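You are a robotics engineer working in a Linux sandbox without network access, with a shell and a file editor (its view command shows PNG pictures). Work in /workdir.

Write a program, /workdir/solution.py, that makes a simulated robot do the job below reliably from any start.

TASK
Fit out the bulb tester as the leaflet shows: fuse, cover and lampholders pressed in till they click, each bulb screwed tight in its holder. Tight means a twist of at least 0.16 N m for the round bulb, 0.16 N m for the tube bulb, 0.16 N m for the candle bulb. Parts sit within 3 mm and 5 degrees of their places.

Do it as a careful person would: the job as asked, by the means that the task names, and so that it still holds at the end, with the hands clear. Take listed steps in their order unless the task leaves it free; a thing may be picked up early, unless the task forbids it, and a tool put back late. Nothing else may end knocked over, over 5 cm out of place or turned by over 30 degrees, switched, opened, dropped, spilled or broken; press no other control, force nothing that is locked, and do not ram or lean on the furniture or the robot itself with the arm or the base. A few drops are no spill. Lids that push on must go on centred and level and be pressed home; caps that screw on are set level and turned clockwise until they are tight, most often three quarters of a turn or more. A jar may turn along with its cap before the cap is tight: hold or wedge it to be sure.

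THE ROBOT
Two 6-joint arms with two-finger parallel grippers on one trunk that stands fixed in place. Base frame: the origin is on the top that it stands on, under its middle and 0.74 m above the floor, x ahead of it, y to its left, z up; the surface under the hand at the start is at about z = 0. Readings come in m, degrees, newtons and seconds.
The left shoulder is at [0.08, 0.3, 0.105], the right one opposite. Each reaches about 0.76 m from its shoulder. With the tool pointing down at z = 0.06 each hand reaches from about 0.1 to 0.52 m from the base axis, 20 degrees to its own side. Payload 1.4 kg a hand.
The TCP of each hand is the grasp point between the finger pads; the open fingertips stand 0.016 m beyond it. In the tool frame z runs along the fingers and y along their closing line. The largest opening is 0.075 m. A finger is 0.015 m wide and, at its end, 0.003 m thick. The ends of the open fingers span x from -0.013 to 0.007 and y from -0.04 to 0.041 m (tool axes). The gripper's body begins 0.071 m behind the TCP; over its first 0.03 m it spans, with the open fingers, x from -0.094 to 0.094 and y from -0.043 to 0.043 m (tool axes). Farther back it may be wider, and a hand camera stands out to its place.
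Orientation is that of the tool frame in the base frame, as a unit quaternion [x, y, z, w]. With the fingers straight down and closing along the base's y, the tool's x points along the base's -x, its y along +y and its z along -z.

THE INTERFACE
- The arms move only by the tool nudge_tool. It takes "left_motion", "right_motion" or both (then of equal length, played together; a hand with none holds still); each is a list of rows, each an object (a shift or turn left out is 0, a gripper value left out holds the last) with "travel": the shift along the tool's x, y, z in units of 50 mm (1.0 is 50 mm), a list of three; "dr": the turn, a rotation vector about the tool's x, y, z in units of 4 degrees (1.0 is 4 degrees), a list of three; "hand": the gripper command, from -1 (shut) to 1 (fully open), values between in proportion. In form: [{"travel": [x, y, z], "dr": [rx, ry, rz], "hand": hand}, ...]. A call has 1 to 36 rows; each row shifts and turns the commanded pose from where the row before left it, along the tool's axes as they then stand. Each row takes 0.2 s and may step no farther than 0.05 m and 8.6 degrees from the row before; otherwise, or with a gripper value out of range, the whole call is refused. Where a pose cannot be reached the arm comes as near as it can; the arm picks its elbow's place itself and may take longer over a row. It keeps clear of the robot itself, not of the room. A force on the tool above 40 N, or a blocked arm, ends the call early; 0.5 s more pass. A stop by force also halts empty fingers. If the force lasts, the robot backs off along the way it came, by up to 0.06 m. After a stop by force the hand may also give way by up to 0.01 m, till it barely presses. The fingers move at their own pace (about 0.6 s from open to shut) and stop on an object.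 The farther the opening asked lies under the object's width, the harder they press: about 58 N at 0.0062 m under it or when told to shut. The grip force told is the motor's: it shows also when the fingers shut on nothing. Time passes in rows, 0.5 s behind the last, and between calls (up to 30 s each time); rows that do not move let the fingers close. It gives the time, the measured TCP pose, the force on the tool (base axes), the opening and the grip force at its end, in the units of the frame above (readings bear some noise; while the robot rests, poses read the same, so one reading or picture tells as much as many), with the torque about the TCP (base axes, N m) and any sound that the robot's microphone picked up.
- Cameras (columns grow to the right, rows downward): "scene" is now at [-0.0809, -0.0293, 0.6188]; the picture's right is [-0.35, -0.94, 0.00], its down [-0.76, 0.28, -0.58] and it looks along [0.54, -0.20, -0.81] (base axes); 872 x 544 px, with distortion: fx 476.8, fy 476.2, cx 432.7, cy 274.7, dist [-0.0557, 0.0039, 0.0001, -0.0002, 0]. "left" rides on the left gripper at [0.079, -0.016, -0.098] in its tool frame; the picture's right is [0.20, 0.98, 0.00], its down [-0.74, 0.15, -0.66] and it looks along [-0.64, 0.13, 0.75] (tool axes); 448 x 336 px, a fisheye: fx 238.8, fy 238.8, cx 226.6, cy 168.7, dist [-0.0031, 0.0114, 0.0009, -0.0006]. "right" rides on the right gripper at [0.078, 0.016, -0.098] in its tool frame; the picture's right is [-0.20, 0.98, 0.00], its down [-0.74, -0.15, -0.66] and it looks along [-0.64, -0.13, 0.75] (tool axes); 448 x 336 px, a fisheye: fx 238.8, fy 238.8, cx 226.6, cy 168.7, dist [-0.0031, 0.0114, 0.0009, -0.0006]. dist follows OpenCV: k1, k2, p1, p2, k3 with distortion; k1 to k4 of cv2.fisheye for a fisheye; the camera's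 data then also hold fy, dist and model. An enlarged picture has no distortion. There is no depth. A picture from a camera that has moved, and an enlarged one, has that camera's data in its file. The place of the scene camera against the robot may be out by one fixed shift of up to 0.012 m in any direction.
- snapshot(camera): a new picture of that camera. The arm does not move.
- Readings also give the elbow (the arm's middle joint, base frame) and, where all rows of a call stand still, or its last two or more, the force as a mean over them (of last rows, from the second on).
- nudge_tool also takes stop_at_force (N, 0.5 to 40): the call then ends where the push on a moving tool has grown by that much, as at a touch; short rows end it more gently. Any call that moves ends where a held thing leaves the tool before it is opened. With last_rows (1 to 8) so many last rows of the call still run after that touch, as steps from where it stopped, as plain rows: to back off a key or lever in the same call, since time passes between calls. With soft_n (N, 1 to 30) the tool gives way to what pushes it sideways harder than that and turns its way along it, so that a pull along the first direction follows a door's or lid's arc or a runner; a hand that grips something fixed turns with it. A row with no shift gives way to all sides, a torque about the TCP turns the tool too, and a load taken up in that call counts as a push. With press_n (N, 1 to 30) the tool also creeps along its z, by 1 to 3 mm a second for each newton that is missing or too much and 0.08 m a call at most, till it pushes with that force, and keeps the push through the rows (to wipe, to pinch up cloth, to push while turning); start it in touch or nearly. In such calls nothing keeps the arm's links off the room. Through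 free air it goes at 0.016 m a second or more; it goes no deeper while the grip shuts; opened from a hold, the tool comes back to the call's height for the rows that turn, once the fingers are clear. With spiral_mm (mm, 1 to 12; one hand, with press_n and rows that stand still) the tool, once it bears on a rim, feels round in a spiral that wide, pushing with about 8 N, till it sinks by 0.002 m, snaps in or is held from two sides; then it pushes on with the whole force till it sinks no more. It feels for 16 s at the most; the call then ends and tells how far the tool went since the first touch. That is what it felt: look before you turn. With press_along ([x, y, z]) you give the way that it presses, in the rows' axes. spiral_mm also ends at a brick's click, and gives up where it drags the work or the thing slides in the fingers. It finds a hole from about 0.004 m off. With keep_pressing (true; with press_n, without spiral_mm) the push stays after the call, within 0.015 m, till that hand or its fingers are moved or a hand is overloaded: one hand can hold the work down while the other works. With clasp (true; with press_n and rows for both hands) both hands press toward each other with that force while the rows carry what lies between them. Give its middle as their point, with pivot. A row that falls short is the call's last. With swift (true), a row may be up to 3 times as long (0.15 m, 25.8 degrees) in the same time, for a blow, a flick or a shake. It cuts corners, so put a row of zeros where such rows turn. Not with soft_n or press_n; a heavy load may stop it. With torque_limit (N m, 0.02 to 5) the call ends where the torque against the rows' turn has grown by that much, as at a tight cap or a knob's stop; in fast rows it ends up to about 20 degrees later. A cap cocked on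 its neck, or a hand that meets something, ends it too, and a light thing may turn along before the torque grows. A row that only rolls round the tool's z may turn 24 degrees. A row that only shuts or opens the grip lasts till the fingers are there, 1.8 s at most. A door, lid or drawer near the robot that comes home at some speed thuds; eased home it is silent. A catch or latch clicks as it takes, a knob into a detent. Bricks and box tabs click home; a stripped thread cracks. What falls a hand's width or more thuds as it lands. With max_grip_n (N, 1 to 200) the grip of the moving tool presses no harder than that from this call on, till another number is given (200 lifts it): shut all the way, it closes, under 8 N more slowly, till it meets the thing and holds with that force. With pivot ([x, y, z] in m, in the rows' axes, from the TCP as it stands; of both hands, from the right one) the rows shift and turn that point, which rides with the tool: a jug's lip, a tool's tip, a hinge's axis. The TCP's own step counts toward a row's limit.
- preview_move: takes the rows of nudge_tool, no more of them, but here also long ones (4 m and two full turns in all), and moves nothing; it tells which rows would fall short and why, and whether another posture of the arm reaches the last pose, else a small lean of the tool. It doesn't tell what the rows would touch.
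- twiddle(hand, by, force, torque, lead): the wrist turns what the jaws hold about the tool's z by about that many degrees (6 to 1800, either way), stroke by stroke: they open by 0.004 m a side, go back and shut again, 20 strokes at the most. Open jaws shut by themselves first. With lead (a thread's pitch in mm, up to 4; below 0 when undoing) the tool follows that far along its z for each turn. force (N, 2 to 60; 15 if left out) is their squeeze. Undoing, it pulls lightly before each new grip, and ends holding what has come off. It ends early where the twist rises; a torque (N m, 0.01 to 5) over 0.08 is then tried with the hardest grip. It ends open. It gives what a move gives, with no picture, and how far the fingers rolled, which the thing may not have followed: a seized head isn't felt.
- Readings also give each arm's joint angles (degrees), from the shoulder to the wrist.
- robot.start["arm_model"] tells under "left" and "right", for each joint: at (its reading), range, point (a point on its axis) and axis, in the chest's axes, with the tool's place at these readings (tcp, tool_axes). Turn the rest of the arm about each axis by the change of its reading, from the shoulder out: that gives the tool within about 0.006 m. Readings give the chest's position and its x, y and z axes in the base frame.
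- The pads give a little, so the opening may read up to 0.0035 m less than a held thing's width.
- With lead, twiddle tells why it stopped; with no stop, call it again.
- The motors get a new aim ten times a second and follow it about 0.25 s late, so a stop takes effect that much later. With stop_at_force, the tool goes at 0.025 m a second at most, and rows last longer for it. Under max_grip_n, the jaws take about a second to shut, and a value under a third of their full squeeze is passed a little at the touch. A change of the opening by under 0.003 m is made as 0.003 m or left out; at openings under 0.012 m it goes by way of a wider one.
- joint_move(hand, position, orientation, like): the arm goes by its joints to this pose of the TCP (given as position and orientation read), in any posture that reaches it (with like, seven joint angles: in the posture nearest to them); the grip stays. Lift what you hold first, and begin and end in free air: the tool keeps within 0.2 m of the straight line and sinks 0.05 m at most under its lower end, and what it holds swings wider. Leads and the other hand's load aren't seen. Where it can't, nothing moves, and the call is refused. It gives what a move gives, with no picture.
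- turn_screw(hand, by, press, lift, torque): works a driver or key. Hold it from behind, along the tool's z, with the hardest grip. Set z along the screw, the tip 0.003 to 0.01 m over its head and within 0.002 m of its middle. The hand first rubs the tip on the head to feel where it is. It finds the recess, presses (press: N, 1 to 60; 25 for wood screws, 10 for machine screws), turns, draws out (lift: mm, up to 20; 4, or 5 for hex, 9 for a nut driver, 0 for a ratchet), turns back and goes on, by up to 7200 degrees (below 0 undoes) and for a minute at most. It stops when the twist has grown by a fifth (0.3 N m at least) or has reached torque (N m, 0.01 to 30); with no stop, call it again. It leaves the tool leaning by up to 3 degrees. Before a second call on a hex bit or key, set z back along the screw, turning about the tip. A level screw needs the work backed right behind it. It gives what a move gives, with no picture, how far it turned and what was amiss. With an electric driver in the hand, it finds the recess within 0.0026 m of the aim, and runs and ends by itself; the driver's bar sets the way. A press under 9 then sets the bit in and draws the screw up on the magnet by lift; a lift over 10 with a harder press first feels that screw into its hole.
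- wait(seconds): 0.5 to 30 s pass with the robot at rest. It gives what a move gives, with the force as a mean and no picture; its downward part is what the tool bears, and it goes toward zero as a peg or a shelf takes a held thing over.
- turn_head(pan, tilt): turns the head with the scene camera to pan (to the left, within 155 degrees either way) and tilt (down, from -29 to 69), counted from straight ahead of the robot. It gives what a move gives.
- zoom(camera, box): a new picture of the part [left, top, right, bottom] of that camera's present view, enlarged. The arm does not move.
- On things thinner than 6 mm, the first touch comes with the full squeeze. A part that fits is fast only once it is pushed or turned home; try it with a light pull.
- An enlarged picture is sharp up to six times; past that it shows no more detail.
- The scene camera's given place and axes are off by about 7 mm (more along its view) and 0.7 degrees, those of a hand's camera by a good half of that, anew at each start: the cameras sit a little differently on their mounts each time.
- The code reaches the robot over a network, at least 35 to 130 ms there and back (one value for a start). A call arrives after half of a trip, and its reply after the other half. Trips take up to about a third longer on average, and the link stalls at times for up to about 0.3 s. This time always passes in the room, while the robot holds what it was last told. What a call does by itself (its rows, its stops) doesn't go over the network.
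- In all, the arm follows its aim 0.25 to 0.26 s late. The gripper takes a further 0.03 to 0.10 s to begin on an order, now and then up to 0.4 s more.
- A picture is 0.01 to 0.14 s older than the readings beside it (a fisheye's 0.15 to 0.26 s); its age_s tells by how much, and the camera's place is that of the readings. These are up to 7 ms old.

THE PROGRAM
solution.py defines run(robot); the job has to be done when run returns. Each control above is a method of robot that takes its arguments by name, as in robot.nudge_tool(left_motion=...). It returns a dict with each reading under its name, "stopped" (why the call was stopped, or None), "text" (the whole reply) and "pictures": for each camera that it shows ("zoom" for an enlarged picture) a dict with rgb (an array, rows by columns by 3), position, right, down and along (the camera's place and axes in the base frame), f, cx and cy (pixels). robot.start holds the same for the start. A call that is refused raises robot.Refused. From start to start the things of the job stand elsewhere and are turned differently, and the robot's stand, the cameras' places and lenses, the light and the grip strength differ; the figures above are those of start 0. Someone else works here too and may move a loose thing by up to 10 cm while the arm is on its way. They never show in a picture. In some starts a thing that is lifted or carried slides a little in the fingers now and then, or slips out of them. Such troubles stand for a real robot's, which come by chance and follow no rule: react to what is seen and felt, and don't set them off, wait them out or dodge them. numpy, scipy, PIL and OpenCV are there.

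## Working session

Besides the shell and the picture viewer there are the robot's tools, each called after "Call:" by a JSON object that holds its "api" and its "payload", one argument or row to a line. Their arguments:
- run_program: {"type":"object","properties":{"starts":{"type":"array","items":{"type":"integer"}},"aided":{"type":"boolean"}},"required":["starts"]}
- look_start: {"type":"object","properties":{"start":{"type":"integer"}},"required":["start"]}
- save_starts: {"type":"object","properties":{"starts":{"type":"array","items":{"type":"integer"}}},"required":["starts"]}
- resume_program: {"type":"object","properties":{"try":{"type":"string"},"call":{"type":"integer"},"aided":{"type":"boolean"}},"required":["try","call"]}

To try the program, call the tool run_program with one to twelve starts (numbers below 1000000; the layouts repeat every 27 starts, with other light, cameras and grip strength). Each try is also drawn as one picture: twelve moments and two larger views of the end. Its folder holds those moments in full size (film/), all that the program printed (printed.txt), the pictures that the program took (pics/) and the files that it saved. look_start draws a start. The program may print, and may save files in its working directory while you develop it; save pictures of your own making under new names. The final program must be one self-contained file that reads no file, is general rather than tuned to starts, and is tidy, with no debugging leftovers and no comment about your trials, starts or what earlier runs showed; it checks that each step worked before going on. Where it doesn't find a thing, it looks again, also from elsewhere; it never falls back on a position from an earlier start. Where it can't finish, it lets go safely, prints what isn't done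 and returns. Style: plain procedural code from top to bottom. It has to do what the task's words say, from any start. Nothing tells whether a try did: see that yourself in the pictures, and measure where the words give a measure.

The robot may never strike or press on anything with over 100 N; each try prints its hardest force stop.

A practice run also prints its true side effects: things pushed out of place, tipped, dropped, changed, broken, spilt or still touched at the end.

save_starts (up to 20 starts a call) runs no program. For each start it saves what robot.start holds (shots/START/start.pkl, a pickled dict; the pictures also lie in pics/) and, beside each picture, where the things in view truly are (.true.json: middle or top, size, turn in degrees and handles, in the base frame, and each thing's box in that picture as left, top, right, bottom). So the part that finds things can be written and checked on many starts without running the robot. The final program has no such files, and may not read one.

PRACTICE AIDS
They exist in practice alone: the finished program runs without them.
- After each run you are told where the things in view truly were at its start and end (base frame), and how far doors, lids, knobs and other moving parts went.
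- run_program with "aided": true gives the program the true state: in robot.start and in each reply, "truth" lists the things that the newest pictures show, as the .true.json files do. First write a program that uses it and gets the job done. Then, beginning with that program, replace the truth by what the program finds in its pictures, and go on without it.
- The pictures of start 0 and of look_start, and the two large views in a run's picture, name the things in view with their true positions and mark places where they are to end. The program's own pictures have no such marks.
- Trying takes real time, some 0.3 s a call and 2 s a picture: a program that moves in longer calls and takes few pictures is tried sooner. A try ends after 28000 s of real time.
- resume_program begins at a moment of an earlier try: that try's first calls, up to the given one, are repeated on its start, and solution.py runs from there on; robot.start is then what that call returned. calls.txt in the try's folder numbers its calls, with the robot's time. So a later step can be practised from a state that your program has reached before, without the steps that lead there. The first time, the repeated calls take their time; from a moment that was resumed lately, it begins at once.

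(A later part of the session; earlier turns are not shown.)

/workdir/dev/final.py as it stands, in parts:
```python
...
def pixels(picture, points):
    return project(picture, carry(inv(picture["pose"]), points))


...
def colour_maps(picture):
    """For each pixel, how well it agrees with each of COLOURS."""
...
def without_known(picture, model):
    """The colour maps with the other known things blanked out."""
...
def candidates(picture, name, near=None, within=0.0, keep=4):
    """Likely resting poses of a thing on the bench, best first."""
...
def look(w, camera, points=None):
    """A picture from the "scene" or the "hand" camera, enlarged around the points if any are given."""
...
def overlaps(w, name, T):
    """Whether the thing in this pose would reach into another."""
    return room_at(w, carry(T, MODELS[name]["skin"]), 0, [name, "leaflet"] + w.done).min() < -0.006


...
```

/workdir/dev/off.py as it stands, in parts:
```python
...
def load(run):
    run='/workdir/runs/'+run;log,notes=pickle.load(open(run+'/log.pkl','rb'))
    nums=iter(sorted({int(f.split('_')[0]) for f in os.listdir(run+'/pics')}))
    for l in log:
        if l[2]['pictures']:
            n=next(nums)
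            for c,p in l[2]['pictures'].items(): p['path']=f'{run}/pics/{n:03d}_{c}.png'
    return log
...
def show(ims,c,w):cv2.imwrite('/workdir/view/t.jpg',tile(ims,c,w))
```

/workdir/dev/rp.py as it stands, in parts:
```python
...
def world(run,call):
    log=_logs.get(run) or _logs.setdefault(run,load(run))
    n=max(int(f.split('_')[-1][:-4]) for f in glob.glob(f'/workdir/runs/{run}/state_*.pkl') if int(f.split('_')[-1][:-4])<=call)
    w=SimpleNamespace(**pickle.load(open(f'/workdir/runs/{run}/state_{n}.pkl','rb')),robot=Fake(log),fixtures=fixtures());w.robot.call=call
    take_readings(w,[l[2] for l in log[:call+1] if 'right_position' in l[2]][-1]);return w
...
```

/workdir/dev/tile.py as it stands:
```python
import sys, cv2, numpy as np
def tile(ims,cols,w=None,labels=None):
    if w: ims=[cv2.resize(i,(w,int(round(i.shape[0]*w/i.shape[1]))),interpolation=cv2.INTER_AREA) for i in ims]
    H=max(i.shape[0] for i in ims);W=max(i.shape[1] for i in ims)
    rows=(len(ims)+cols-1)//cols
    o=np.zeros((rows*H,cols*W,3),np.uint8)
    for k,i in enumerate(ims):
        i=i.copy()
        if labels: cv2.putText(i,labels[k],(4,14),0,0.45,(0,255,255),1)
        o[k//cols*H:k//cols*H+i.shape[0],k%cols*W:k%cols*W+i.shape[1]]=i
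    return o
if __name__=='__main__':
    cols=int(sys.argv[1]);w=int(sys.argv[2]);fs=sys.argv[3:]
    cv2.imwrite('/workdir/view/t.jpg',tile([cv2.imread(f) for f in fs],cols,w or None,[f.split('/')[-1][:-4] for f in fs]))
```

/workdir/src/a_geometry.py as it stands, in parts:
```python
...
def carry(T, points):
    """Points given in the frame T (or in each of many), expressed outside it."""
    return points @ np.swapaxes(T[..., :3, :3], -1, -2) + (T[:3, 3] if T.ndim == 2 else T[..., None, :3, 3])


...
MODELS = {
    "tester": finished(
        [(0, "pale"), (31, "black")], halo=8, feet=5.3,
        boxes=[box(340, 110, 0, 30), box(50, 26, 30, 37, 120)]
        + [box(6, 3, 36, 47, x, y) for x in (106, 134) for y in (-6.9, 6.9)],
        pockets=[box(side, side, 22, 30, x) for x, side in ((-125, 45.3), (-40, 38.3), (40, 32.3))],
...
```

```bash
cd /workdir; cat src/g_handling.py
```

```text
# ---------------------------------------------------------------- taking and carrying a part

def nearest_twin(part, T, like):
    options = T @ part.twins
    return options[norm(gap(like, options)[:, 3:], axis=1).argmin()]


def held_pose(w):
    return w.arm.tool @ inv(w.grip)


def lookout(w, grip):
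    """The posture a little short of a grip, raised where the hand camera would look too flatly along the bench."""
    too_low = max(grip[Z, 3] + 0.085 - (grip @ BACK @ w.arm.told_mount)[Z, 3], 0)
    options = posture_for(shift(np.outer([1, 0.7, 0.4, 0], too_low * UP)) @ grip @ BACK, w.arm.foot)
    options = options[joint_room(w.arm, options) > 0]
    room = room_along(w, options)
    return options[room >= min(room[-1], 0.015)][0]


def reach_for(w, part):
    """Brings the open hand before the part and checks that it and its neighbours are still where they were."""
    for _ in range(4):
        known, move = w.things[part.name], plan_move(w, part)
        w.tried.append(move.take)
        if w.arm.opening > move.opening + 0.002:
            set_jaws(w, move.opening)
        go(w, lookout(w, move.take))
        set_jaws(w, move.opening)
        others_moved = check_things(w)
        seen = inspect(w, "hand", part.name, known)
        if seen is None:
            w.things.pop(part.name, None)
            raise Setback("the %s is not where it was" % part.name)
        seen = w.things[part.name] = nearest_twin(part, seen, known)
        change = gap(known, seen, MODELS[part.name]["middle"])
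        note("hand sees", part.name, change[:3] * 1000, np.degrees(change[3:]))  #D
        if not others_moved and norm(change[:3]) < 0.006 and norm(change[3:]) < rad(8):
            move.take = seen @ inv(known) @ move.take
            return move
        w.tried.pop()
    raise Setback("the %s does not keep still" % part.name)


def take(w, part):
    move = reach_for(w, part)
    if norm(gap(w.arm.tool, move.take @ BACK)[:3]) > 0.015:
        slide(w, move.take @ BACK)
    for short, within in ((0.024, 0.0018), (0.011, 0.0012), (0, 0.0012)):
        settle(w, move.take @ shift(-short * UP), within)
    if gap(np.eye(4), inv(w.arm.tool) @ move.take)[Z] > 0.0035:
        raise Setback("the fingers do not get round the " + part.name)
    set_jaws(w, 0, max_grip_n=part.squeeze)
    if abs(w.arm.opening + 0.001 - move.width) > 0.005:
        raise Setback("the grip on the %s missed" % part.name)
    centred = w.arm.tool @ shift((inv(w.arm.tool) @ move.take)[:3, 3] * [0, 1, 0])
    w.held, w.grip = part.name, inv(w.things.pop(part.name)) @ centred
    return move


def measure_grip(w, pictures):
    """Fits how the held part sits in the fingers. Gives how far that is from what was thought."""
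    model, freedom = MODELS[w.held], np.r_[mm([1.5, 0.5, 1.5]), rad([2, 4, 2])]
    views = [(dict(p, pose=inv(p["tool"]) @ p["pose"], screens=[(m, inv(p["tool"]) @ T) for m, T in p["screens"]]),
              model) for p in pictures]
    best = edge_fit(views, inv(w.grip), freedom)
    for slip in rad([0, 0, 0, -10, 10, -20, 20, -35, 35, -50, 50, -70, 70]):
        if slip and best["share"] > 0.85:
            break
        T = shift(PADS) @ spin(Y, slip) @ shift(-PADS) @ inv(w.grip)
        if slip:
            T = edge_search(views, T, 2.5 * freedom)
        fit = edge_fit(views, edge_search(views, T, freedom), freedom)
        if fit["share"] > best["share"] + 0.01 + abs(slip) / 10 and fit["count"] > 0.7 * best["count"]:
            best = fit
    if best["share"] < 0.6 or best["count"] < 25:
        raise Setback("can't see how the %s sits in the fingers" % w.held)
    for p, m in views: edge_terms(p, m, best["pose"], 1); shown(p, "held %.2f %d" % (best["share"], best["count"]))  #D
    d = gap(inv(w.grip), best["pose"], carry(w.grip, PADS)); note("held", best["share"], best["count"], d[:3] * 1000, np.degrees(d[3:]))  #D
    change, w.grip = norm(gap(inv(w.grip), best["pose"])[:3]), inv(best["pose"])
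    return change


def lower_onto(w, T):
    """Lowers the held part with a few newtons at most, steering it over the pose T."""
    arm, goal, stuck = w.arm, T @ w.grip, 0
    while stuck < 2:
        height = gap(goal, arm.tool)[Z]
        strain = strain_of(arm)
        step = np.clip(strain + gap(arm.tool, raised(goal, height - 0.0045))[:3], -0.01, 0.01) - strain
        slide(w, shift(arm.tool[:3, 3] + step - goal[:3, 3]) @ goal)
        stuck += strain[Z] < -0.003 and height - gap(goal, arm.tool)[Z] < 0.001 or height < -0.01
        note("   lower", gap(goal, arm.tool)[:3] * 1000, "strain", (strain + step) * 1000, "F", np.array(w.reply["right_force"]))  #D


def let_go(w, opening):
    relax(w)
    w.things[w.held], w.held = held_pose(w), None
    away = w.arm.tool @ BACK
    set_jaws(w, opening)
    slide(w, raised(away, 0.003))


def set_down(w, part, planned=None):
    """Sets the held part down in the planned pose if it can, else where that is handiest."""
    opening, rests = w.arm.opening + 0.012, free_rests(w, part, held_pose(w), 60)
    if planned is not None:
        rests[0] = planned
    costs, tools = (item[:, 0] for item in grip_options(w, part, rests, w.grip[None], np.array([opening])))
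    costs += [0 if at_rest(part.name, T) else 3 for T in rests]
    best = 0 if planned is not None and costs[0] < NEVER else costs.argmin()
    if costs[best] >= NEVER:
        raise Setback("no place to set the %s down" % part.name)
    go(w, posture_for(raised(tools[best], 0.022), w.arm.foot))
    slide(w, raised(tools[best], 0.006))
    lower_onto(w, tools[best] @ inv(w.grip))
    let_go(w, opening)
    w.things[part.name] = rests[best]


def bring(w, part):
    """Takes the part and holds it over its place; on the way it is set down and gripped anew as often as needed."""
    for _ in range(5):
        move = take(w, part)
        slide(w, raised(move.take, 0.025), rest=2)
        measure_grip(w, [look(w, "hand", around(part.name, held_pose(w), 0.012))])
        set_trim(w, np.eye(4))
        costs, tools = grip_options(w, part, goal_pose(w, part)[None], w.grip[None], np.array([move.opening]))
        if move.rest is None and costs[0, 0] < NEVER:
            w.tried.append(tools[0, 0])
            go(w, posture_for(raised(tools[0, 0], part.entry + 0.015), w.arm.foot))
            return tools[0, 0] @ inv(w.grip)
        set_down(w, part, move.rest)
    raise Setback("no grip brings the %s to its place" % part.name)


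# ---------------------------------------------------------------- setting a part in and pressing it home

def trim_arm(w, picture, name):
    """Takes out what is left of the arm's error in this posture, by where a fixed thing appears to the hand."""
    views, T = [(picture, MODELS[name])], w.things[name]
    fit = edge_fit(views, edge_search(views, T, spread(1, 1, 0.2, 0.2)), spread(1.2, 1.2, 0.3, 0.3))
    shown(picture, "trim %.2f %d" % (fit["share"], fit["count"]))  #D
    d = gap(w.arm.tool, T @ inv(fit["pose"]) @ w.arm.tool); note("trim", fit["share"], fit["count"], d[:3] * 1000, np.degrees(d[3:]))  #D
    if fit["share"] > 0.6 and fit["count"] > 40:
        change = T @ inv(fit["pose"])
        set_trim(w, change @ w.arm.trim)
        picture.update(pose=change @ picture["pose"], tool=change @ picture["tool"])


def line_up(w, part, goal):
    """Holds the part straight over its place, as both cameras see it."""
    for height in part.entry + mm([11, 9, 9]):
        settle(w, raised(goal, height) @ w.grip, 0.0025)
        close = look(w, "hand", np.vstack([around(part.name, held_pose(w), 0.015), around(part.name, goal, 0.03)]))
        trim_arm(w, close, part.mate)
        if measure_grip(w, [close, look(w, "scene", around(part.name, held_pose(w), 0.01))]) < 0.002:
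            break
    settle(w, raised(goal, part.entry + 0.005) @ w.grip, 0.0008)


def bends_for(arm, forces):
    """How far the aim of each soft joint must lie past it for the pads to exert these forces."""
    levers = gap(arm.tool, tool_pose(arm.q + 1e-6 * np.eye(6), arm.foot), PADS)[:, :3] / 1e-6
    return forces @ levers.T / STIFFNESS


def push(w, forces):
    """Exerts these forces one after the other, and then none."""
    aims = np.vstack([w.arm.aim, w.arm.read + bends_for(w.arm, forces), w.arm.read])
    nudge(w, np.vstack([np.linspace(a, b, int(np.abs(b - a).sum() / rad(5)) + 2)[1:] for a, b in zip(aims, aims[1:])]))


def wiggle(w):
    a = np.linspace(0, 4 * np.pi, 24)
    push(w, np.c_[3.5 * np.sin(a / 4) * np.cos(a), 3.5 * np.sin(a / 4) * np.sin(a), 0 * a - 4])


def press_home(w):
    """Presses the held part down, harder each time, till it clicks or the arm can't press harder in this posture."""
    arm = w.arm
    for force in (12, 20, 28, 35):
        bends = bends_for(arm, -force * UP)
        free = joint_room(arm, arm.q + bends) > 0 and own_room(arm, arm.q[None] + bends, arm.opening)[0] > 0
        if "snap" not in w.heard and free and np.abs(bends).max() < rad(20):
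            push(w, np.outer([0.3, 0.6, 1, 1, 1, 1, 0.5], -force * UP))
            note("press", force, w.heard, w.arm.tool[2, 3] * 1000)  #D
    return "snap" in w.heard


def set_in(w, part):
    """Brings the part and lowers it into its place. All but a bulb are pressed as well."""
    goal = bring(w, part)
    for _ in range(3):
        line_up(w, part, goal)
        lower_onto(w, goal)
        if gap(goal, held_pose(w))[Z] > part.seat + (part.entry - part.seat) * 0.3 + 0.0008:
            wiggle(w)
            note("WIGGLED", gap(goal, held_pose(w))[:3] * 1000)  #D
        if part.mate == "tester":
            press_home(w)
        note("set in", part.name, gap(goal, held_pose(w))[:3] * 1000)  #D
        if "snap" in w.heard or gap(goal, held_pose(w))[Z] < min(part.seat + 0.004, part.entry - 0.0015):
            let_go(w, w.arm.opening + 0.012)
            return
        slide(w, raised(goal, part.entry + 0.015) @ w.grip)
    raise Setback("the %s does not go in" % part.name)


def in_place(w, part, T):
    """Whether the part in this pose stands in its place, home or not."""
    goal, slack = goal_pose(w, part), part.seat if part.mate == "tester" else part.entry - 0.003
    miss = gap(goal, nearest_twin(part, T, goal))
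    return norm(miss[:2]) < 0.003 + slack / 5 and -0.004 < miss[Z] < 0.003 + slack and norm(miss[3:5]) < rad(12)


def click_in(w, part):
    if not in_place(w, part, w.things[part.name]):
        w.heard = ""
        set_in(w, part)
    if "snap" not in w.heard:
        move = take(w, part)
        if not press_home(w):
            raise Setback("the %s does not click" % part.name)
        let_go(w, move.opening)


# ---------------------------------------------------------------- screwing a bulb in

def plan_stroke(w, part, opening):
    """The longest clockwise sweep of tool poses about the bulb's axis; the hand leans only where that gains much."""
    loose, best = raised(goal_pose(w, part), part.seat), []
    for tilt in (0, -10, 10, -20, 20, -30, 30):
        tools = loose @ spin(Z, -rad(np.arange(0, 720, 5))) @ grip_at([0, 0, part.waist], tilt, 11)
        q = posture_for(tools, w.arm.foot)
        free = joint_room(w.arm, q) > rad(2.5)
        if free.any():
            free[free] = clearance(w, q[free], opening, skip=[part.name]).min(1) > 0.008
            sweep = max(np.split(tools, np.flatnonzero(~free)), key=len)[1:]
            best = sweep if len(sweep) > 1.15 * len(best) else best
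    if len(best) < 8:
        raise Setback("no room to turn the " + part.name)
    note("stroke", 5 * len(best), np.degrees(np.arccos(-best[0][2, 2])))  #D
    return best


def plan_way_in(w, sweep, opening):
    """A pose of the sweep at which the open fingers can come round the bulb, and the pose to come from."""
    ways = shift(mm([[0, 0, -55], [0, 0, -40], [-30, 0, -35], [-38, 0, -15], [-42, 0, 0],
                     [-30, 0, -55], [0, 0, -70]]))
    stations = (sweep[:, None] @ ways).reshape(-1, 4, 4)
    q = posture_for(stations, w.arm.foot)
    room = np.minimum(joint_room(w.arm, q) - rad(2), rad(4)) / 4
    room[room > 0] = np.minimum(room[room > 0], clearance(w, q[room > 0], opening).min(1))
    best = (room - 2e-5 * np.arange(len(room))).argmax()
    note("way in", best // len(ways), best % len(ways), room[best] * 1000)  #D
    return best // len(ways), stations[best]


def swing(w, sweep, index):
    """Turns the open hand about the bulb to that pose of the sweep."""
    now = norm(gap(w.arm.tool, sweep)[:, 3:], axis=1).argmin()
    if now != index:
        travel(w, posture_for(sweep[np.linspace(now, index, abs(now - index) + 1).astype(int)], w.arm.foot), 0.2)
    settle(w, sweep[index], 0.0012)


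def twist(w):
    return w.reply[w.arm.side + "_wrist_torque"][Z]


def tighten(w, part):
    """Turns on in small steps. Tells whether the twist rose to well over what is asked, friction allowed for."""
    axis, twists = shift(goal_pose(w, part)[:3, 3]), []
    for _ in range(14):
        T = axis @ spin(Z, -rad(2.5)) @ inv(axis) @ w.arm.tool
        if joint_room(w.arm, posture_for(T, w.arm.foot) + w.arm.aim - w.arm.read) < 0:
            break
        slide(w, T, rest=2)
        twists.append(twist(w))
        if min(twists[-2:]) > 2.5 * TIGHT and len(twists) > 1 or len(twists) > 3 and max(twists) < TIGHT:
            break
    note("twists", np.array(twists))  #D
    return len(twists) > 1 and min(twists[-2:]) > 2.5 * TIGHT


def look_at_bulb(w, part):
    """Measures with both cameras how high the bulb stands over its seat."""
    T, freedom = w.things.pop(part.name), spread(1.5, 3, 3, 1)
    close = look(w, "hand", np.vstack([around(part.mate, w.things[part.mate], 0.06), around(part.name, T, 0.01)]))
    close["screens"].append((MODELS[part.name], T))
    trim_arm(w, close, "tester")
    views = [(picture, MODELS[part.name]) for picture in (close, look(w, "scene", around(part.name, T, 0.015)))]
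    fit = max((edge_fit(views, edge_search(views, T, freedom), freedom) for _ in range(3)), key=lambda f: f["share"])
    for p, m in views: edge_terms(p, m, fit["pose"], 1); shown(p, "bulb %.2f %d" % (fit["share"], fit["count"]))  #D
    note("bulb at", gap(goal_pose(w, part), fit["pose"])[:3] * 1000, np.degrees(np.arccos(fit["pose"][2, 2])), fit["share"], fit["count"])  #D
    if fit["share"] < 0.65 or fit["count"] < 40 or not in_place(w, part, fit["pose"]):
        raise Setback("the %s is not in its holder" % part.name)
    w.things[part.name] = fit["pose"]
    return gap(goal_pose(w, part), fit["pose"])[Z]


def screw_in(w, part):
    if not in_place(w, part, w.things[part.name]):
        set_in(w, part)
    opening = part.widths[0] + 0.016
    sweep = plan_stroke(w, part, opening)
    index, station = plan_way_in(w, sweep, opening)
    set_jaws(w, opening)
    go(w, posture_for(station, w.arm.foot), rest=3)
    height = np.clip(look_at_bulb(w, part), 0, part.seat)
    settle(w, sweep[index], 0.002)
    tight, turned = False, 0
    while not tight and turned < 1800:
        stroke = raised(sweep, height - part.seat)
        swing(w, stroke, 0)
        set_jaws(w, 0, max_grip_n=part.squeeze)
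        start = w.arm.tool
        nudge(w, aims_along(w.arm, posture_for(raised(stroke, -0.005), w.arm.foot), 0.18, 0), torque_limit=0.22)
        tight = bool(w.reply["stopped"]) and tighten(w, part)
        turned += 5 * max(norm(gap(w.arm.tool, sweep)[:, 3:], axis=1).argmin(), 12)
        height = max(height + min(gap(start, w.arm.tool)[Z], 0), 0)
        note("screw", turned, height * 1000, tight, [(t["centre"][2], t["yaw"], t["tilt"]) for t in w.reply.get("truth") or [] if t["name"] == part.name])  #D
        relax(w)
        set_jaws(w, opening)
    swing(w, raised(sweep, height - part.seat), index)
    settle(w, station, 0.004)
    w.things[part.name] = raised(goal_pose(w, part), height)
    if look_at_bulb(w, part) > 0.004 or not tight:
        raise Setback("the %s does not screw home" % part.name)
```

```bash
cd /workdir/dev; ls ../runs | tail -30; cat n.sh m.sh; cat pv.py; cat rp.py; cat drops.py; cat full.py
```

```text
031_start41
031_start42
031_start46
031_start48
031_start49
032_start39
033_start27
033_start56
033_start58
033_start59
033_start62
033_start63
033_start64
033_start65
033_start67
033_start71
033_start72
033_start74
034_start100
034_start103
034_start107
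034_start81
034_start82
034_start84
034_start85
034_start88
034_start90
034_start93
034_start95
034_start96
#!/bin/bash
# n.sh [run] : compact notes
r=${1:-$(ls /workdir/runs | tail -1)}
sed 's/travel \[.*\] miss/miss/; s/  */ /g' /workdir/runs/$r/notes.txt | cut -c1-${2:-420}
#!/bin/bash
/workdir/dev/n.sh $1 ${2:-200} | grep -v "path\|miss\|jaws\|lower\|nudge"
# pv.py run width call... : tile raw pictures of these calls (fit overlay if there is one)
import sys;from off import *
run=sys.argv[1];log=load(run);ims=[];lab=[]
for c in sys.argv[3:]:
    f=sorted(glob.glob(f'/workdir/runs/{run}/fit/{int(c):03d}_*'))
    ims.append(cv2.imread(f[-1] if f else list(log[int(c)][2]['pictures'].values())[0]['path']));lab.append(c)
w=int(sys.argv[2]);cv2.imwrite('/workdir/view/t.jpg',tile(ims,min(len(ims),1600//w),w,lab))
# replay helper: world at a given call of a logged run, with a fake robot that returns logged pictures
from off import *
class Fake:
    def __init__(s,log):s.log=log;s.call=0
    def zoom(s,**k):
        r=s.log[s.call][2];c,p=list(r['pictures'].items())[0]
        return dict(pictures={c:dict(p,rgb=cv2.imread(p['path'])[...,::-1].copy())})
    snapshot=zoom
_logs={}
def world(run,call):
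    log=_logs.get(run) or _logs.setdefault(run,load(run))
    n=max(int(f.split('_')[-1][:-4]) for f in glob.glob(f'/workdir/runs/{run}/state_*.pkl') if int(f.split('_')[-1][:-4])<=call)
    w=SimpleNamespace(**pickle.load(open(f'/workdir/runs/{run}/state_{n}.pkl','rb')),robot=Fake(log),fixtures=fixtures());w.robot.call=call
    take_readings(w,[l[2] for l in log[:call+1] if 'right_position' in l[2]][-1]);return w
ims=[]
def shown(p,label):
    im=draw(p);cv2.putText(im,label,(4,im.shape[0]-8),0,0.6,(0,255,255),1);ims.append(im)
sol.shown=shown;sol.note=lambda *a:print(*[f'{x:.3g}' if isinstance(x,(float,np.floating)) else x for x in a])
import sys; sys.path.insert(0,'/workdir/dev')
from run import wrap
import sol, numpy as np
real_go=sol.go;dropped=set();R=np.random.default_rng()
def go(w,goal,rest=1):
    if w.held and w.held not in dropped and R.random()<.75:
        dropped.add(w.held)
        aims=sol.aims_along(w.arm,sol.find_path(w,goal),.18,0)[:R.integers(1,5)]
        sol.nudge(w,aims);sol.note('INJECT',w.held,w.arm.tool[:3,3]*1000)
        sol.set_jaws(w,w.arm.opening+.02);sol.set_jaws(w,0);sol.nudge(w,aims[-1:])
    real_go(w,goal,rest)
sol.go=go
run=wrap(sol.run)
import sys; sys.path.insert(0,'/workdir/dev')
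from run import wrap
import sol
run=wrap(sol.run)
```

```bash
cd /workdir/dev; ./m.sh 034_start96 160 | grep -n "" | sed -n '/INJECT brown/,$p' | head -50; ls ../runs/034_start96 | head -40; OMP_NUM_THREADS=1 python pv.py 034_start96 800 363 393
```

```text
157:[354 634s r1074] INJECT brown lampholder [477.72 18.27 91.09]
158:[357 640s r1077] SETBACK fit_part the brown lampholder slipped out of the fingers
159:[359 642s r1079] SAVED 359
160:[362 651s r1096] FREE FIT 0.197 45 0.609 140 [ 460.06 -162.61 64.28] 0.5
161:[362 651s r1096] inspect scene brown lampholder 0.09 0.09 0.197 45 18.1 False
162:[365 659s r1105] overview -25 0.949 521
163:[368 665s r1117] overview -55 0.896 518
164:[371 670s r1126] overview 15 0.751 530
165:[374 673s r1134] overview -25 0.902 508
166:[393 733s r1196] vs truth whila [-3 12 -1] roubu [-2 15 1] blala [-3 12 -1] tubbu [-2 13 0] brola MISSING canbu [-2 12 0] carfu [-2 13 -1] fusco [-2 13 -1] bulb
167:[393 733s r1196] SETBACK fit_part can't find the brown lampholder
168:[395 737s r1198] SAVED 395
169:[397 743s r1213] FREE FIT 0.189 43 0.562 131 [ 458.05 -160.75 64. ] 0.503
170:[397 743s r1213] inspect scene brown lampholder 0.09 0.09 0.189 43 17.2 False
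171:[400 750s r1222] overview -25 0.944 506
172:[403 756s r1239] overview -55 0.896 516
173:[406 761s r1247] overview 15 0.77 540
174:[409 765s r1254] overview -25 0.909 511
175:[426 811s r1294] vs truth whila [-3 12 -1] roubu [-2 15 1] blala [-3 12 -1] tubbu [-2 13 0] brola MISSING canbu [-2 12 0] carfu [-2 13 -1] fusco [-2 13 -1] bulb
176:[426 811s r1294] SETBACK fit_part can't find the brown lampholder
177:[428 815s r1296] SAVED 428
178:[431 824s r1316] FREE FIT 0.197 45 0.27 43 [ 467.92 -165.33 57.67] -0.502
179:[431 824s r1316] inspect scene brown lampholder 0.09 0.09 0.197 45 19.7 False
180:[434 831s r1326] overview -25 0.95 508
181:[437 838s r1348] overview -55 0.894 513
182:[440 842s r1360] overview 15 0.761 537
183:[443 846s r1372] overview -25 0.904 508
184:[462 906s r1430] vs truth whila [-3 12 -1] roubu [-2 15 1] blala [-3 12 -1] tubbu [-2 13 0] brola MISSING canbu [-2 12 0] carfu [-2 13 -1] fusco [-2 13 -1] bulb
185:[462 906s r1430] SETBACK fit_part can't find the brown lampholder
186:[464 910s r1432] SAVED 464
187:[467 920s r1452] FREE FIT 0.193 44 0.552 128 [ 466.07 -168.51 63.88] 0.502
188:[467 920s r1452] inspect scene brown lampholder 0.09 0.09 0.193 44 18.5 False
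189:[470 927s r1459] overview -25 0.955 511
190:[473 933s r1472] overview -55 0.893 517
191:[476 937s r1479] overview 15 0.759 533
192:[479 941s r1484] overview -25 0.906 509
193:[500 1018s r1547] vs truth whila [-3 12 -1] roubu [-2 15 1] blala [-3 12 -1] tubbu [-2 13 0] brola MISSING canbu [-2 12 0] carfu [-2 13 -1] fusco [-2 13 -1] bul
194:[500 1018s r1547] SETBACK fit_part can't find the brown lampholder
195:[502 1021s r1549] SAVED 502
196:[504 1029s r1559] FREE FIT 0.202 46 0.557 127 [ 429.63 -167.32 62.85] 0.68
197:[504 1029s r1559] inspect scene brown lampholder 0.09 0.09 0.202 46 19.1 False
198:[507 1035s r1566] overview -25 0.953 510
199:[510 1041s r1584] overview -55 0.894 513
200:[513 1045s r1595] overview 15 0.762 535
201:[516 1050s r1603] overview -25 0.904 508
202:[534 1110s r1664] vs truth whila [-3 12 -1] roubu [-2 15 1] blala [-3 12 -1] tubbu [-2 13 0] brola MISSING canbu [-2 12 0] carfu [-2 13 -1] fusco [-2 13 -1] bul
203:[534 1110s r1664] SETBACK fit_part can't find the brown lampholder
204:[536 1113s r1666] SAVED 536
205:[539 1122s r1679] FREE FIT 0.197 45 0.625 145 [ 460.52 -163.43 64.26] 0.502
206:[539 1122s r1679] inspect scene brown lampholder 0.09 0.09 0.197 45 18.1 False
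calls.txt
film
film.png
fit
log.pkl
notes.txt
pics
printed.txt
solution.py
state_0.pkl
state_132.pkl
state_148.pkl
state_212.pkl
state_229.pkl
state_264.pkl
state_281.pkl
state_341.pkl
state_359.pkl
state_395.pkl
state_428.pkl
state_464.pkl
state_502.pkl
state_536.pkl
state_573.pkl
state_75.pklTraceback (most recent call last):
  File "/workdir/dev/pv.py", line 6, in <module>
    ims.append(cv2.imread(f[-1] if f else list(log[int(c)][2]['pictures'].values())[0]['path']));lab.append(c)
                                          ~~~~~~~~~~~~~~~~~~~~~~~~~~~~~~~~~~~~~~~~~^^^
IndexError: list index out of range
```

```bash
cd /workdir/dev; sed -n '363,396p' ../runs/034_start96/calls.txt | cut -c1-90; cat off.py; OMP_NUM_THREADS=1 python pv.py 034_start96 800 364 370
```

```text
363 658.6 s turn_head
364 658.7 s snapshot
365 659.4 s zoom
366 665.2 s turn_head
367 665.3 s snapshot
368 666.0 s zoom
369 669.6 s turn_head
370 669.6 s snapshot
371 670.4 s zoom
372 673.3 s turn_head
373 673.3 s snapshot
374 674.0 s zoom
375 683.0 s nudge_tool
376 684.0 s nudge_tool
377 684.0 s snapshot
378 688.6 s nudge_tool
379 688.7 s snapshot
380 692.9 s nudge_tool
381 693.0 s snapshot
382 697.8 s nudge_tool
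383 697.8 s snapshot
384 706.4 s nudge_tool
385 709.3 s nudge_tool
386 709.4 s snapshot
387 718.5 s nudge_tool
388 720.9 s nudge_tool
389 720.9 s snapshot
390 726.5 s nudge_tool
391 726.6 s snapshot
392 733.0 s nudge_tool
393 733.1 s snapshot
394 735.3 s nudge_tool
395 736.7 s nudge_tool
396 742.9 s nudge_tool
import sys,pickle,json,time,os,glob
import sol
from sol import *
from tile import tile
np.set_printoptions(precision=2,suppress=True,linewidth=200)
def load(run):
    run='/workdir/runs/'+run;log,notes=pickle.load(open(run+'/log.pkl','rb'))
    nums=iter(sorted({int(f.split('_')[0]) for f in os.listdir(run+'/pics')}))
    for l in log:
        if l[2]['pictures']:
            n=next(nums)
            for c,p in l[2]['pictures'].items(): p['path']=f'{run}/pics/{n:03d}_{c}.png'
    return log
def pic(l):
    p=dict(list(l[2]['pictures'].values())[0]);p['rgb']=cv2.imread(p['path'])[...,::-1].copy()
    p.update(pose=camera_pose(p),screens=[],masked=np.zeros(p['rgb'].shape[:2],'u1'),gains=white_balance(p['rgb']));return p
def draw(p):
    im=p['rgb'][...,::-1].copy()
    for u in p.get('drawn',[]):cv2.circle(im,tuple((u*16).astype(int)),10,(0,0,255),-1,16,4)
    return im
def show(ims,c,w):cv2.imwrite('/workdir/view/t.jpg',tile(ims,c,w))
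```

View /workdir/view/t.jpg

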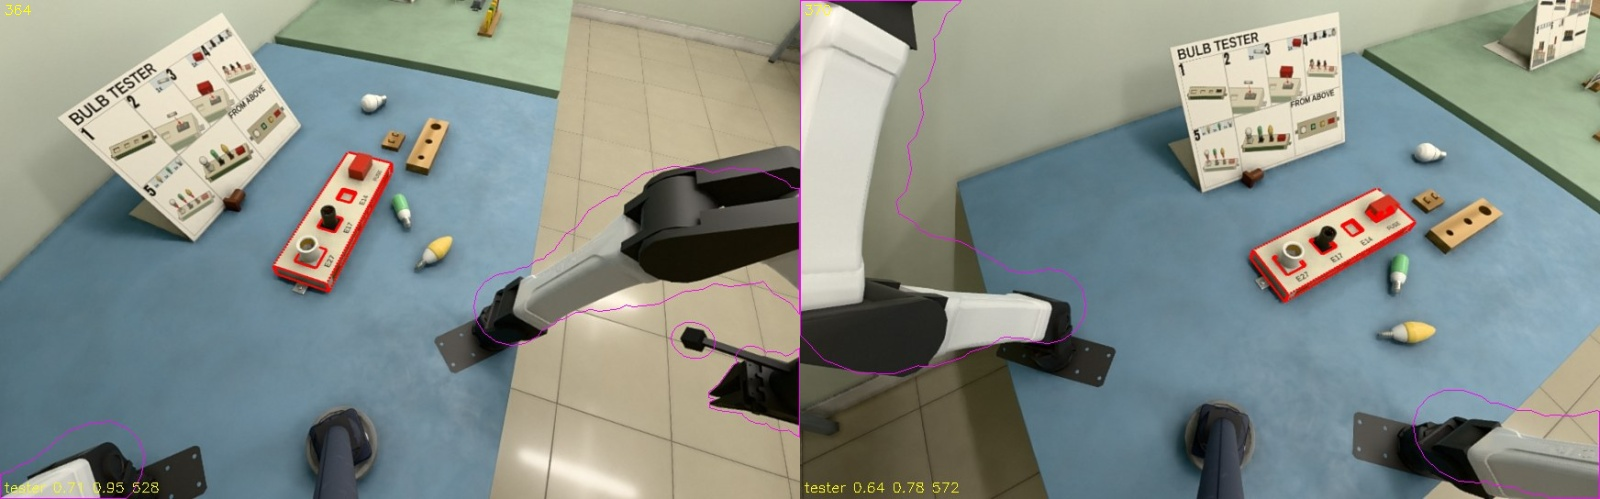

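```bash
cd /workdir/dev; cat > t18.py <<'E'
from rp import *
run=sys.argv[1];name=sys.argv[2];out=[]
for call in map(int,sys.argv[3:]):
    w=world(run,call)
    p=look(w,'scene');m=MODELS[name]
    maps=without_known(p,m)
    tr=[t for t in w.robot.log[call][2]['truth'] if t['name']==name]
    c=np.array(tr[0]['centre']);print(c,tr[0].get('tilt'))
    uv=pixels(p,c[None])[0].astype(int)
    sl=np.s_[max(uv[1]-50,0):uv[1]+50,max(uv[0]-50,0):uv[0]+50]
    ci=m['colours'][0]
    out+=[p['rgb'][sl][...,::-1].copy()]+[cv2.cvtColor((a[sl][...,ci]*255).astype('u1'),cv2.COLOR_GRAY2BGR) for a in (colour_maps(p),maps)]
    for s,T in candidates(p,name,keep=3)[:8]:print(round(s,2),carry(T,m['middle'])*1000,overlaps(w,name,T))
show(out,3,330)
E
OMP_NUM_THREADS=1 python t18.py 034_start96 "brown lampholder" 364 370
```

```text
[0.56 0.05 0.01] 94
0.18 [537.47  61.71  14.57] False
0.17 [527.31  59.05  14.57] False
0.15 [540.69  68.03  22.  ] False
0.14 [524.66  71.56  14.57] False
0.13 [513.29  59.44  22.  ] False
0.13 [514.75  58.1   22.  ] False
0.13 [510.5   55.85  22.  ] False
0.13 [537.47  61.71  14.57] False
[0.56 0.05 0.01] 94
0.3 [528.69  58.06  14.57] False
0.3 [509.88  57.98  22.  ] False
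0.29 [533.94  53.15  14.57] False
0.28 [511.97  56.76  22.  ] False
0.28 [506.36  58.04  22.  ] False
0.28 [538.91  54.02  14.57] False
0.23 [509.88  57.98  22.  ] False
0.23 [503.36  57.29  22.  ] False
```

View /workdir/view/t.jpg

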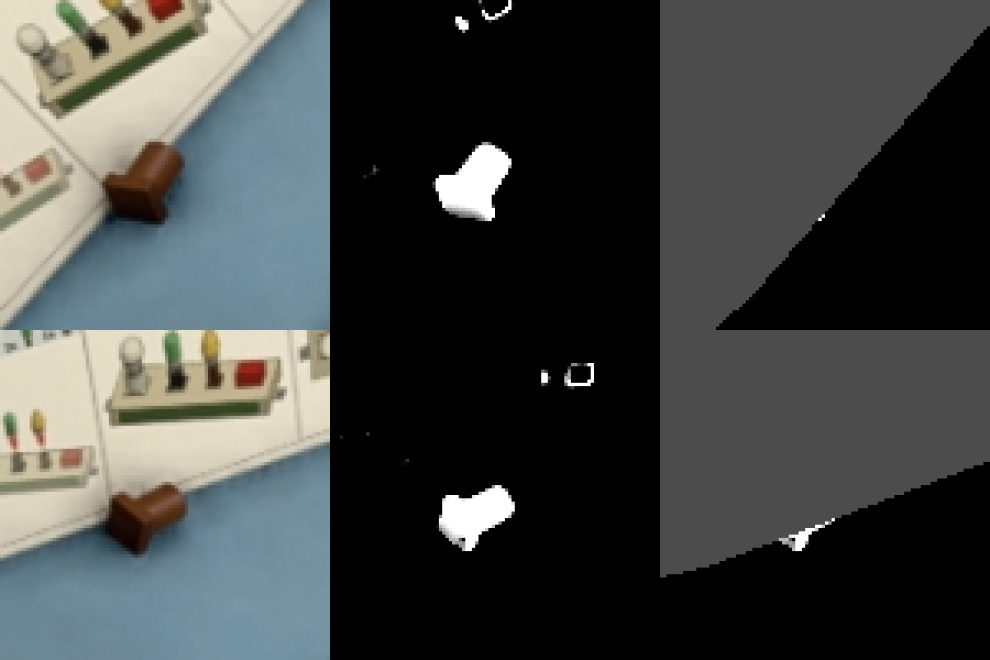

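```bash
cd /workdir/dev; ls ../runs/034_start96/fit | grep -i leaf | head -30; python - <<'E'
from off import *
log=load('034_start96')
last=None
for i,l in enumerate(log):
    for t in l[2].get('truth') or []:
        if 'leaf' in t['name']:
            k=(tuple(t['centre']),t['yaw'])
            if k!=last: print(i,k)
            last=k
for n in (75,359,395,428):
    s=pickle.load(open(f'/workdir/runs/034_start96/state_{n}.pkl','rb'));T=s['things']['leaflet'];print(n,T[:3,3]*1000,np.degrees(np.arctan2(T[1,0],T[0,0])),T[2,:3], s['head_fix'][:3,3]*1000)
E
```

```text
003_003_leaflet.jpg
008_006_leaflet.jpg
153_091_leaflet.jpg
234_127_leaflet.jpg
286_153_leaflet.jpg
365_193_leaflet.jpg
400_211_leaflet.jpg
434_229_leaflet.jpg
470_247_leaflet.jpg
507_265_leaflet.jpg
542_283_leaflet.jpg
579_301_leaflet.jpg
0 ((0.698, 0.056, 0.133), -48.0)
355 ((0.699, 0.056, 0.133), -48.0)
75 [696.62  70.28  -1.05] -47.46918775176441 [-0.01  0.    1.  ] [-2.49 -1.   -8.25]
359 [695.97  70.76  -0.74] -47.397245392099926 [-0.01  0.    1.  ] [-3.32 -1.19 -6.44]
395 [696.54  70.46  -0.82] -47.53057386670327 [-0.01 -0.    1.  ] [-2.36 -0.93 -8.98]
428 [696.96  70.09  -1.03] -47.60531041744625 [-0.01 -0.    1.  ] [-2.46 -0.97 -8.85]
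```

```bash
cd /workdir/dev; ./m.sh 034_start88 160 | sed -n '/INJECT brown/,$p' | head -22; ./m.sh 034_start100 170 | head -90
```

```text
[279 493s r846] INJECT brown lampholder [95.07 24.18 46.5 ]
[282 498s r848] SETBACK fit_part the brown lampholder slipped out of the fingers
[285 502s r851] SAVED 285
[288 512s r880] FREE FIT 0.189 43 0.241 39 [ 466.43 -178.75 57.8 ] -0.495
[288 512s r880] inspect scene brown lampholder 0.09 0.09 0.189 43 18.5 False
[291 520s r889] overview -25 0.951 527
[292 520s r909] inspect scene brown lampholder 0.909 0.909 0.988 161 59.4 False
[292 520s r909] vs truth whila [-4 1 -1] roubu [-5 -3 0] blala [-4 0 -1] tubbu [-6 -1 0] brola [-3 2 -1] canbu [-7 -2 0] carfu [-5 -1 -1] fusco [-5 -1 -1] leale
[292 520s r913] plan brown lampholder stop 27 cost 5.69 1.69 0.196 tilts [3.6 3.6] [1. 1.]
[297 542s r930] inspect hand brown lampholder 0.935 0.935 0.993 149 57.3 False
[297 542s r930] hand sees brown lampholder [-1.74 0.17 0.96] [-0.31 -0.22 0.26]
[303 554s r939] held 0.968 91 [ 0.38 -0.27 -0.37] [ 0.18 -0.48 -0.18]
[304 556s r941] SETBACK fit_part the brown lampholder slipped out of the fingers
[306 559s r943] SAVED 306
[309 569s r965] FREE FIT 0.202 46 0.595 138 [ 458.83 -176.26 64.06] 0.496
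[309 569s r965] inspect scene brown lampholder 0.09 0.09 0.202 46 18.5 False
[312 576s r974] overview -25 0.946 513
[313 576s r1001] FREE FIT 0.22 38 0.974 76 [61.59 7.58 15.12] -0.0858
[313 576s r1001] inspect scene brown lampholder 0.365 0.74 0.974 76 30.6 True
[316 588s r1008] overview -55 0.943 462
[317 588s r1017] inspect scene brown lampholder 0.282 0.416 1 41 8.79 True
[320 595s r1024] overview 15 0.845 479
[0 0s r3] SAVED 0
[3 2s r55] overview -12 0.874 807
[8 26s r84] overview -25 0.888 847
[9 26s r120] inspect scene fuse cover 0.511 0.542 1 84 31.1 False
[10 26s r135] inspect scene tube bulb 0.795 0.795 0.966 169 70.1 False
[11 26s r149] inspect scene bulb block 0.959 0.959 0.948 199 55.2 False
[12 26s r189] FREE FIT 0.333 84 0.613 57 [ 410.39 -324.37 28.39] 0.53
[12 26s r189] inspect scene candle bulb 0.5 0.5 0.333 84 34.8 False
[13 26s r220] FREE FIT 0.781 168 0.79 169 [ 422.02 -332.63 17. ] 0.123
[13 26s r220] inspect scene candle bulb 0.639 0.644 0.781 168 62.5 False
[14 26s r240] inspect scene fuse cradle 0.862 0.862 0.95 286 79.8 False
[15 26s r259] inspect scene brown lampholder 0.826 0.826 0.978 226 103 False
[16 26s r286] inspect scene black lampholder 0.623 0.623 0.983 228 97.5 False
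[17 26s r311] FREE FIT 0.0512 30 0.0844 34 [642.94 371.36 28.9 ] 0.492
[17 26s r311] inspect scene round bulb 0.497 0.497 0.0512 30 1.91 False
[18 26s r326] FREE FIT 0.384 76 0.556 65 [ 195.87 -316.6 30.77] 0.584
[18 26s r326] inspect scene round bulb 0.569 0.569 0.384 76 29.4 False
[19 26s r341] FREE FIT 0.24 41 0.568 42 [ 184.68 -304.11 39.73] 0.909
[19 26s r341] inspect scene round bulb 0.571 0.571 0.24 41 14 False
[20 26s r352] FREE FIT 0.343 37 0.36 36 [-110.73 -278.94 40.4 ] 0.941
[20 26s r352] inspect scene round bulb 0.603 0.603 0.343 37 11.4 False
[21 26s r363] FREE FIT 0.406 80 0.389 70 [ 180.51 -312.58 32.53] -0.501
[21 26s r363] inspect scene round bulb 0.564 0.564 0.406 80 31.6 False
[22 26s r371] inspect scene white lampholder 0.839 0.839 0.963 232 84.1 False
[23 26s r379] inspect scene cartridge fuse 0.795 0.795 0.94 202 98.3 False
[26 88s r389] overview -55 0.899 857
[27 88s r399] FREE FIT 0.0339 23 0.0462 28 [ 222.61 -614.75 24.49] -0.0103
[27 88s r399] inspect scene round bulb 0.616 0.616 0.0339 23 1.18 False
[28 88s r413] FREE FIT 0.144 26 0.415 66 [ -73.76 -319.1 40.03] 0.997
[28 88s r413] inspect scene round bulb 0.464 0.464 0.144 26 8.57 False
[29 88s r421] FREE FIT 0.092 35 0.241 54 [-114.72 -284.66 23.06] 0.298
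[29 88s r421] inspect scene round bulb 0.567 0.567 0.092 35 2.52 False
[32 104s r428] overview 15 0.882 832
[33 104s r437] FREE FIT 0.067 31 0.0411 32 [645.63 387.13 20.34] 0.228
[33 104s r437] inspect scene round bulb 0.497 0.497 0.067 31 2.42 False
[34 104s r453] FREE FIT 0.0824 31 0.0548 35 [557.39 458.05 29.13] 0.512
[34 104s r453] inspect scene round bulb 0.485 0.485 0.0824 31 3 False
[35 104s r475] FREE FIT 0.0822 31 0.0615 33 [609.6 422.78 20.3 ] 0.221
[35 104s r475] inspect scene round bulb 0.483 0.483 0.0822 31 3 False
[36 104s r492] FREE FIT 0.0123 30 0.061 31 [730.12 288.37 29.26] 0.506
[36 104s r492] inspect scene round bulb 0.527 0.527 0.0123 30 0.448 False
[37 104s r512] FREE FIT 0.0752 30 0.0399 32 [609.13 409.24 27.92] 0.46
[37 104s r512] inspect scene round bulb 0.476 0.476 0.0752 30 2.83 False
[40 131s r523] overview -25 0.892 851
[40 131s r523] vs truth whila [-2 5 0] roubu MISSING blala [-7 5 0] tubbu [-3 10 0] brola [-3 6 -1] canbu [-2 8 0] carfu [-3 11 0] fusco [-5 5 0] bulbl [0 9 0] fuscr [-1 
[45 143s r532] fingers [0.88 0.88 0.88 0.88] [ 4.36 -3.61 -8.96 4.15 -15.21 -3.29]
[48 143s r539] tester 0.882 755 [ 0.07 -18.16 -6.59 -41.53 43.68 9.57]
[53 152s r546] fingers [0.89 0.9 0.89 0.9 ] [ 0.21 0.02 -0.02 -3.93 0.91 -2.21]
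[56 152s r551] tester 0.665 524 [-4.23 5.59 -1.59 8.95 19.4 11.36]
[60 160s r560] tester 0.795 645 [ 3.51 -1.02 -0.42 -6.83 -16.12 -0.74]
[64 166s r571] tester 0.766 653 [-0.14 -0.6 0.57 -5.36 -1.2 -4.9 ]
[68 173s r579] tester 0.73 504 [-0.4 0.02 -0.83 -0.09 3.88 2.45]
[72 178s r588] tester 0.823 963 [-0.2 2.78 -1.7 7.12 4.61 4.23]
[77 190s r600] tester 0.8 894 [-0.23 -0.83 -0.2 1.86 1.6 -3.5 ]
[81 195s r606] tester 0.88 717 [ 1.58 -1.42 0.94 2.09 -2.35 -7.87]
[85 199s r612] tester 0.889 659 [-0.25 0.67 0.11 -2.95 -1.66 0.11]
[89 203s r618] tester 0.807 528 [ 0.49 -0.34 -0.93 -1.74 -2.96 -0.16]
[93 208s r624] tester 0.766 777 [-0.53 -0.34 -0.03 1.46 -2.22 -3.18]
[97 214s r631] tester 0.88 880 [ 0.71 -0.35 0.02 0.88 -1.65 0.61]
[97 214s r631] errors [-0. 0.04 -0.3 -2.54 -1.65 0.88 -0. 0.05 0. 0.72 1.05 0.19] [-14.76 2.88 2.66 -7.9 -7.05 -0.52 -4.47 3.38 7.77 -8.15 3.58 0.11 4.84 2.86 0.57] 
 [[-0.22 -0.5 0.77 3.99 11.62 3.23]
 [-0.41 -0.01 0.36 -0.78 -0.75 -1.95]
 [-0.17 -0.12 0.44 5.72 8. 3.18]
 [ 0.59 -0.31 -0.39 -0.34 -1.71 0.16]
 [-0.46 -0.59 -0.32 -2.74 1.7 -2.28]
 [ 0.41 0.06 -0.94 1.23 0.9 1.64]
 [ 0.34 0.23 0.04 3.04 -1.12 -2.31]
 [-0.33 -1.43 0.77 -1.29 -0.79 -4.94]
 [ 0.55 0.39 0.39 -0.79 -3.52 1.47]
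 [-0.59 0.75 -0.82 -2.38 0.31 4.93]
 [ 0.32 -0.75 -0.25 1.62 0.51 -0.47]
 [-0.28 -0.01 0.68 0.67 1.92 0.02]
 [ 0.49 0.2 -0.06 -1.2 1.23 2.74]
 [-0.45 0.2 0.01 -0.61 1.2 -0.46]]
[97 214s r631] SAVED 97
[97 214s r632] awkward cartridge fuse 6.15 [2.69] 10.2 at [-4.37 -0.88 5.14] y up -0.197
[97 214s r633] plan cartridge fuse stop 18 cost 7.34 2.86 0.683 tilts [43.98 42.71] [-1. -1.]
[102 225s r642] inspect hand cartridge fuse 0.733 0.733 0.987 155 55.7 False
[102 225s r642] hand sees cartridge fuse [-0.6 -3.55 0.14] [ 0.53 -0.41 0.17]
[116 245s r658] held 0.884 38 [ 1.91 -0.05 3.69] [ 1.44 14.12 1.08]
[117 247s r661] INJECT cartridge fuse [ 670.67 -337.73 69.18]
[120 251s r663] SETBACK fit_part the cartridge fuse slipped out of the fingers
[122 254s r665] SAVED 122
[125 262s r681] FREE FIT 0.372 80 0.738 79 [ 471.34 -255.55 41.34] 0.049
[125 262s r681] inspect scene cartridge fuse 0.09 0.102 0.372 80 27.7 False
[128 268s r688] overview -25 0.885 844
[129 268s r705] FREE FIT 0.365 38 0.385 47 [ 117.01 -500.94 40.79] 0.975
[129 268s r705] inspect scene round bulb 0.623 0.623 0.365 38 5.94 False
[130 268s r716] FREE FIT 0.0273 29 0.0197 29 [599.56 429.63 20.26] 0.138
[130 268s r716] inspect scene round bulb 0.595 0.595 0.0273 29 0.969 False
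```

```bash
cd /workdir/dev; OMP_NUM_THREADS=1 python pv.py 034_start100 800 7 25; cp ../view/t.jpg ../view/t2.jpg; python - <<'E'
from off import *
log=load('034_start100')
last={}
for i,l in enumerate(log):
    for t in l[2].get('truth') or []:
        if t['name'] in('round bulb','candle bulb'):
            k=(tuple(np.round(t['centre'],2)),t.get('tilt'))
            if k!=last.get(t['name']): print(i,t['name'],t['centre'],t.get('tilt'))
            last[t['name']]=k
E
./m.sh 034_start100 170 | grep "round bulb" | grep inspect | awk '$10>0.6' | head; ./m.sh 034_start100 170 | grep "SETBACK\|DONE\|INJECT\|MOVED"
```

```text
0 round bulb [0.378, -0.281, 0.04] 0
0 candle bulb [0.424, -0.341, 0.017] 82
184 round bulb [0.379, -0.283, 0.04] 4
185 round bulb [0.38, -0.284, 0.04] 5
187 round bulb [0.381, -0.285, 0.04] 6
188 round bulb [0.381, -0.285, 0.04] 7
189 round bulb [0.338, -0.293, 0.02] 79
189 candle bulb [0.424, -0.383, 0.017] 81
190 round bulb [0.325, -0.3, 0.02] 79
[249 507s r1089] inspect scene round bulb 0.862 0.862 0.835 182 72.8 False
[117 247s r661] INJECT cartridge fuse [ 670.67 -337.73 69.18]
[120 251s r663] SETBACK fit_part the cartridge fuse slipped out of the fingers
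[187 397s r923] SETBACK fit_part something is in the hand's way
[218 452s r979] DONE cartridge fuse
[222 460s r991] MOVED candle bulb
[236 483s r1026] INJECT fuse cover [ 55.86 -101.77 65.61]
[239 488s r1029] SETBACK fit_part the fuse cover slipped out of the fingers
[278 570s r1150] DONE fuse cover
[289 588s r1172] INJECT white lampholder [ 198.04 -325.52 65.58]
[292 592s r1175] SETBACK fit_part the white lampholder slipped out of the fingers
[326 660s r1280] DONE white lampholder
[342 686s r1305] INJECT black lampholder [166.17 161.49 106.76]
[345 691s r1308] SETBACK fit_part the black lampholder slipped out of the fingers
[354 711s r1391] SETBACK fit_part no way to grip the black lampholder
[362 737s r1444] SETBACK fit_part no way to grip the black lampholder
[370 762s r1488] SETBACK fit_part no way to grip the black lampholder
[378 787s r1530] SETBACK fit_part no way to grip the black lampholder
[386 811s r1583] SETBACK fit_part no way to grip the black lampholder
[394 836s r1642] SETBACK fit_part no way to grip the black lampholder
[402 861s r1685] SETBACK fit_part no way to grip the black lampholder
```

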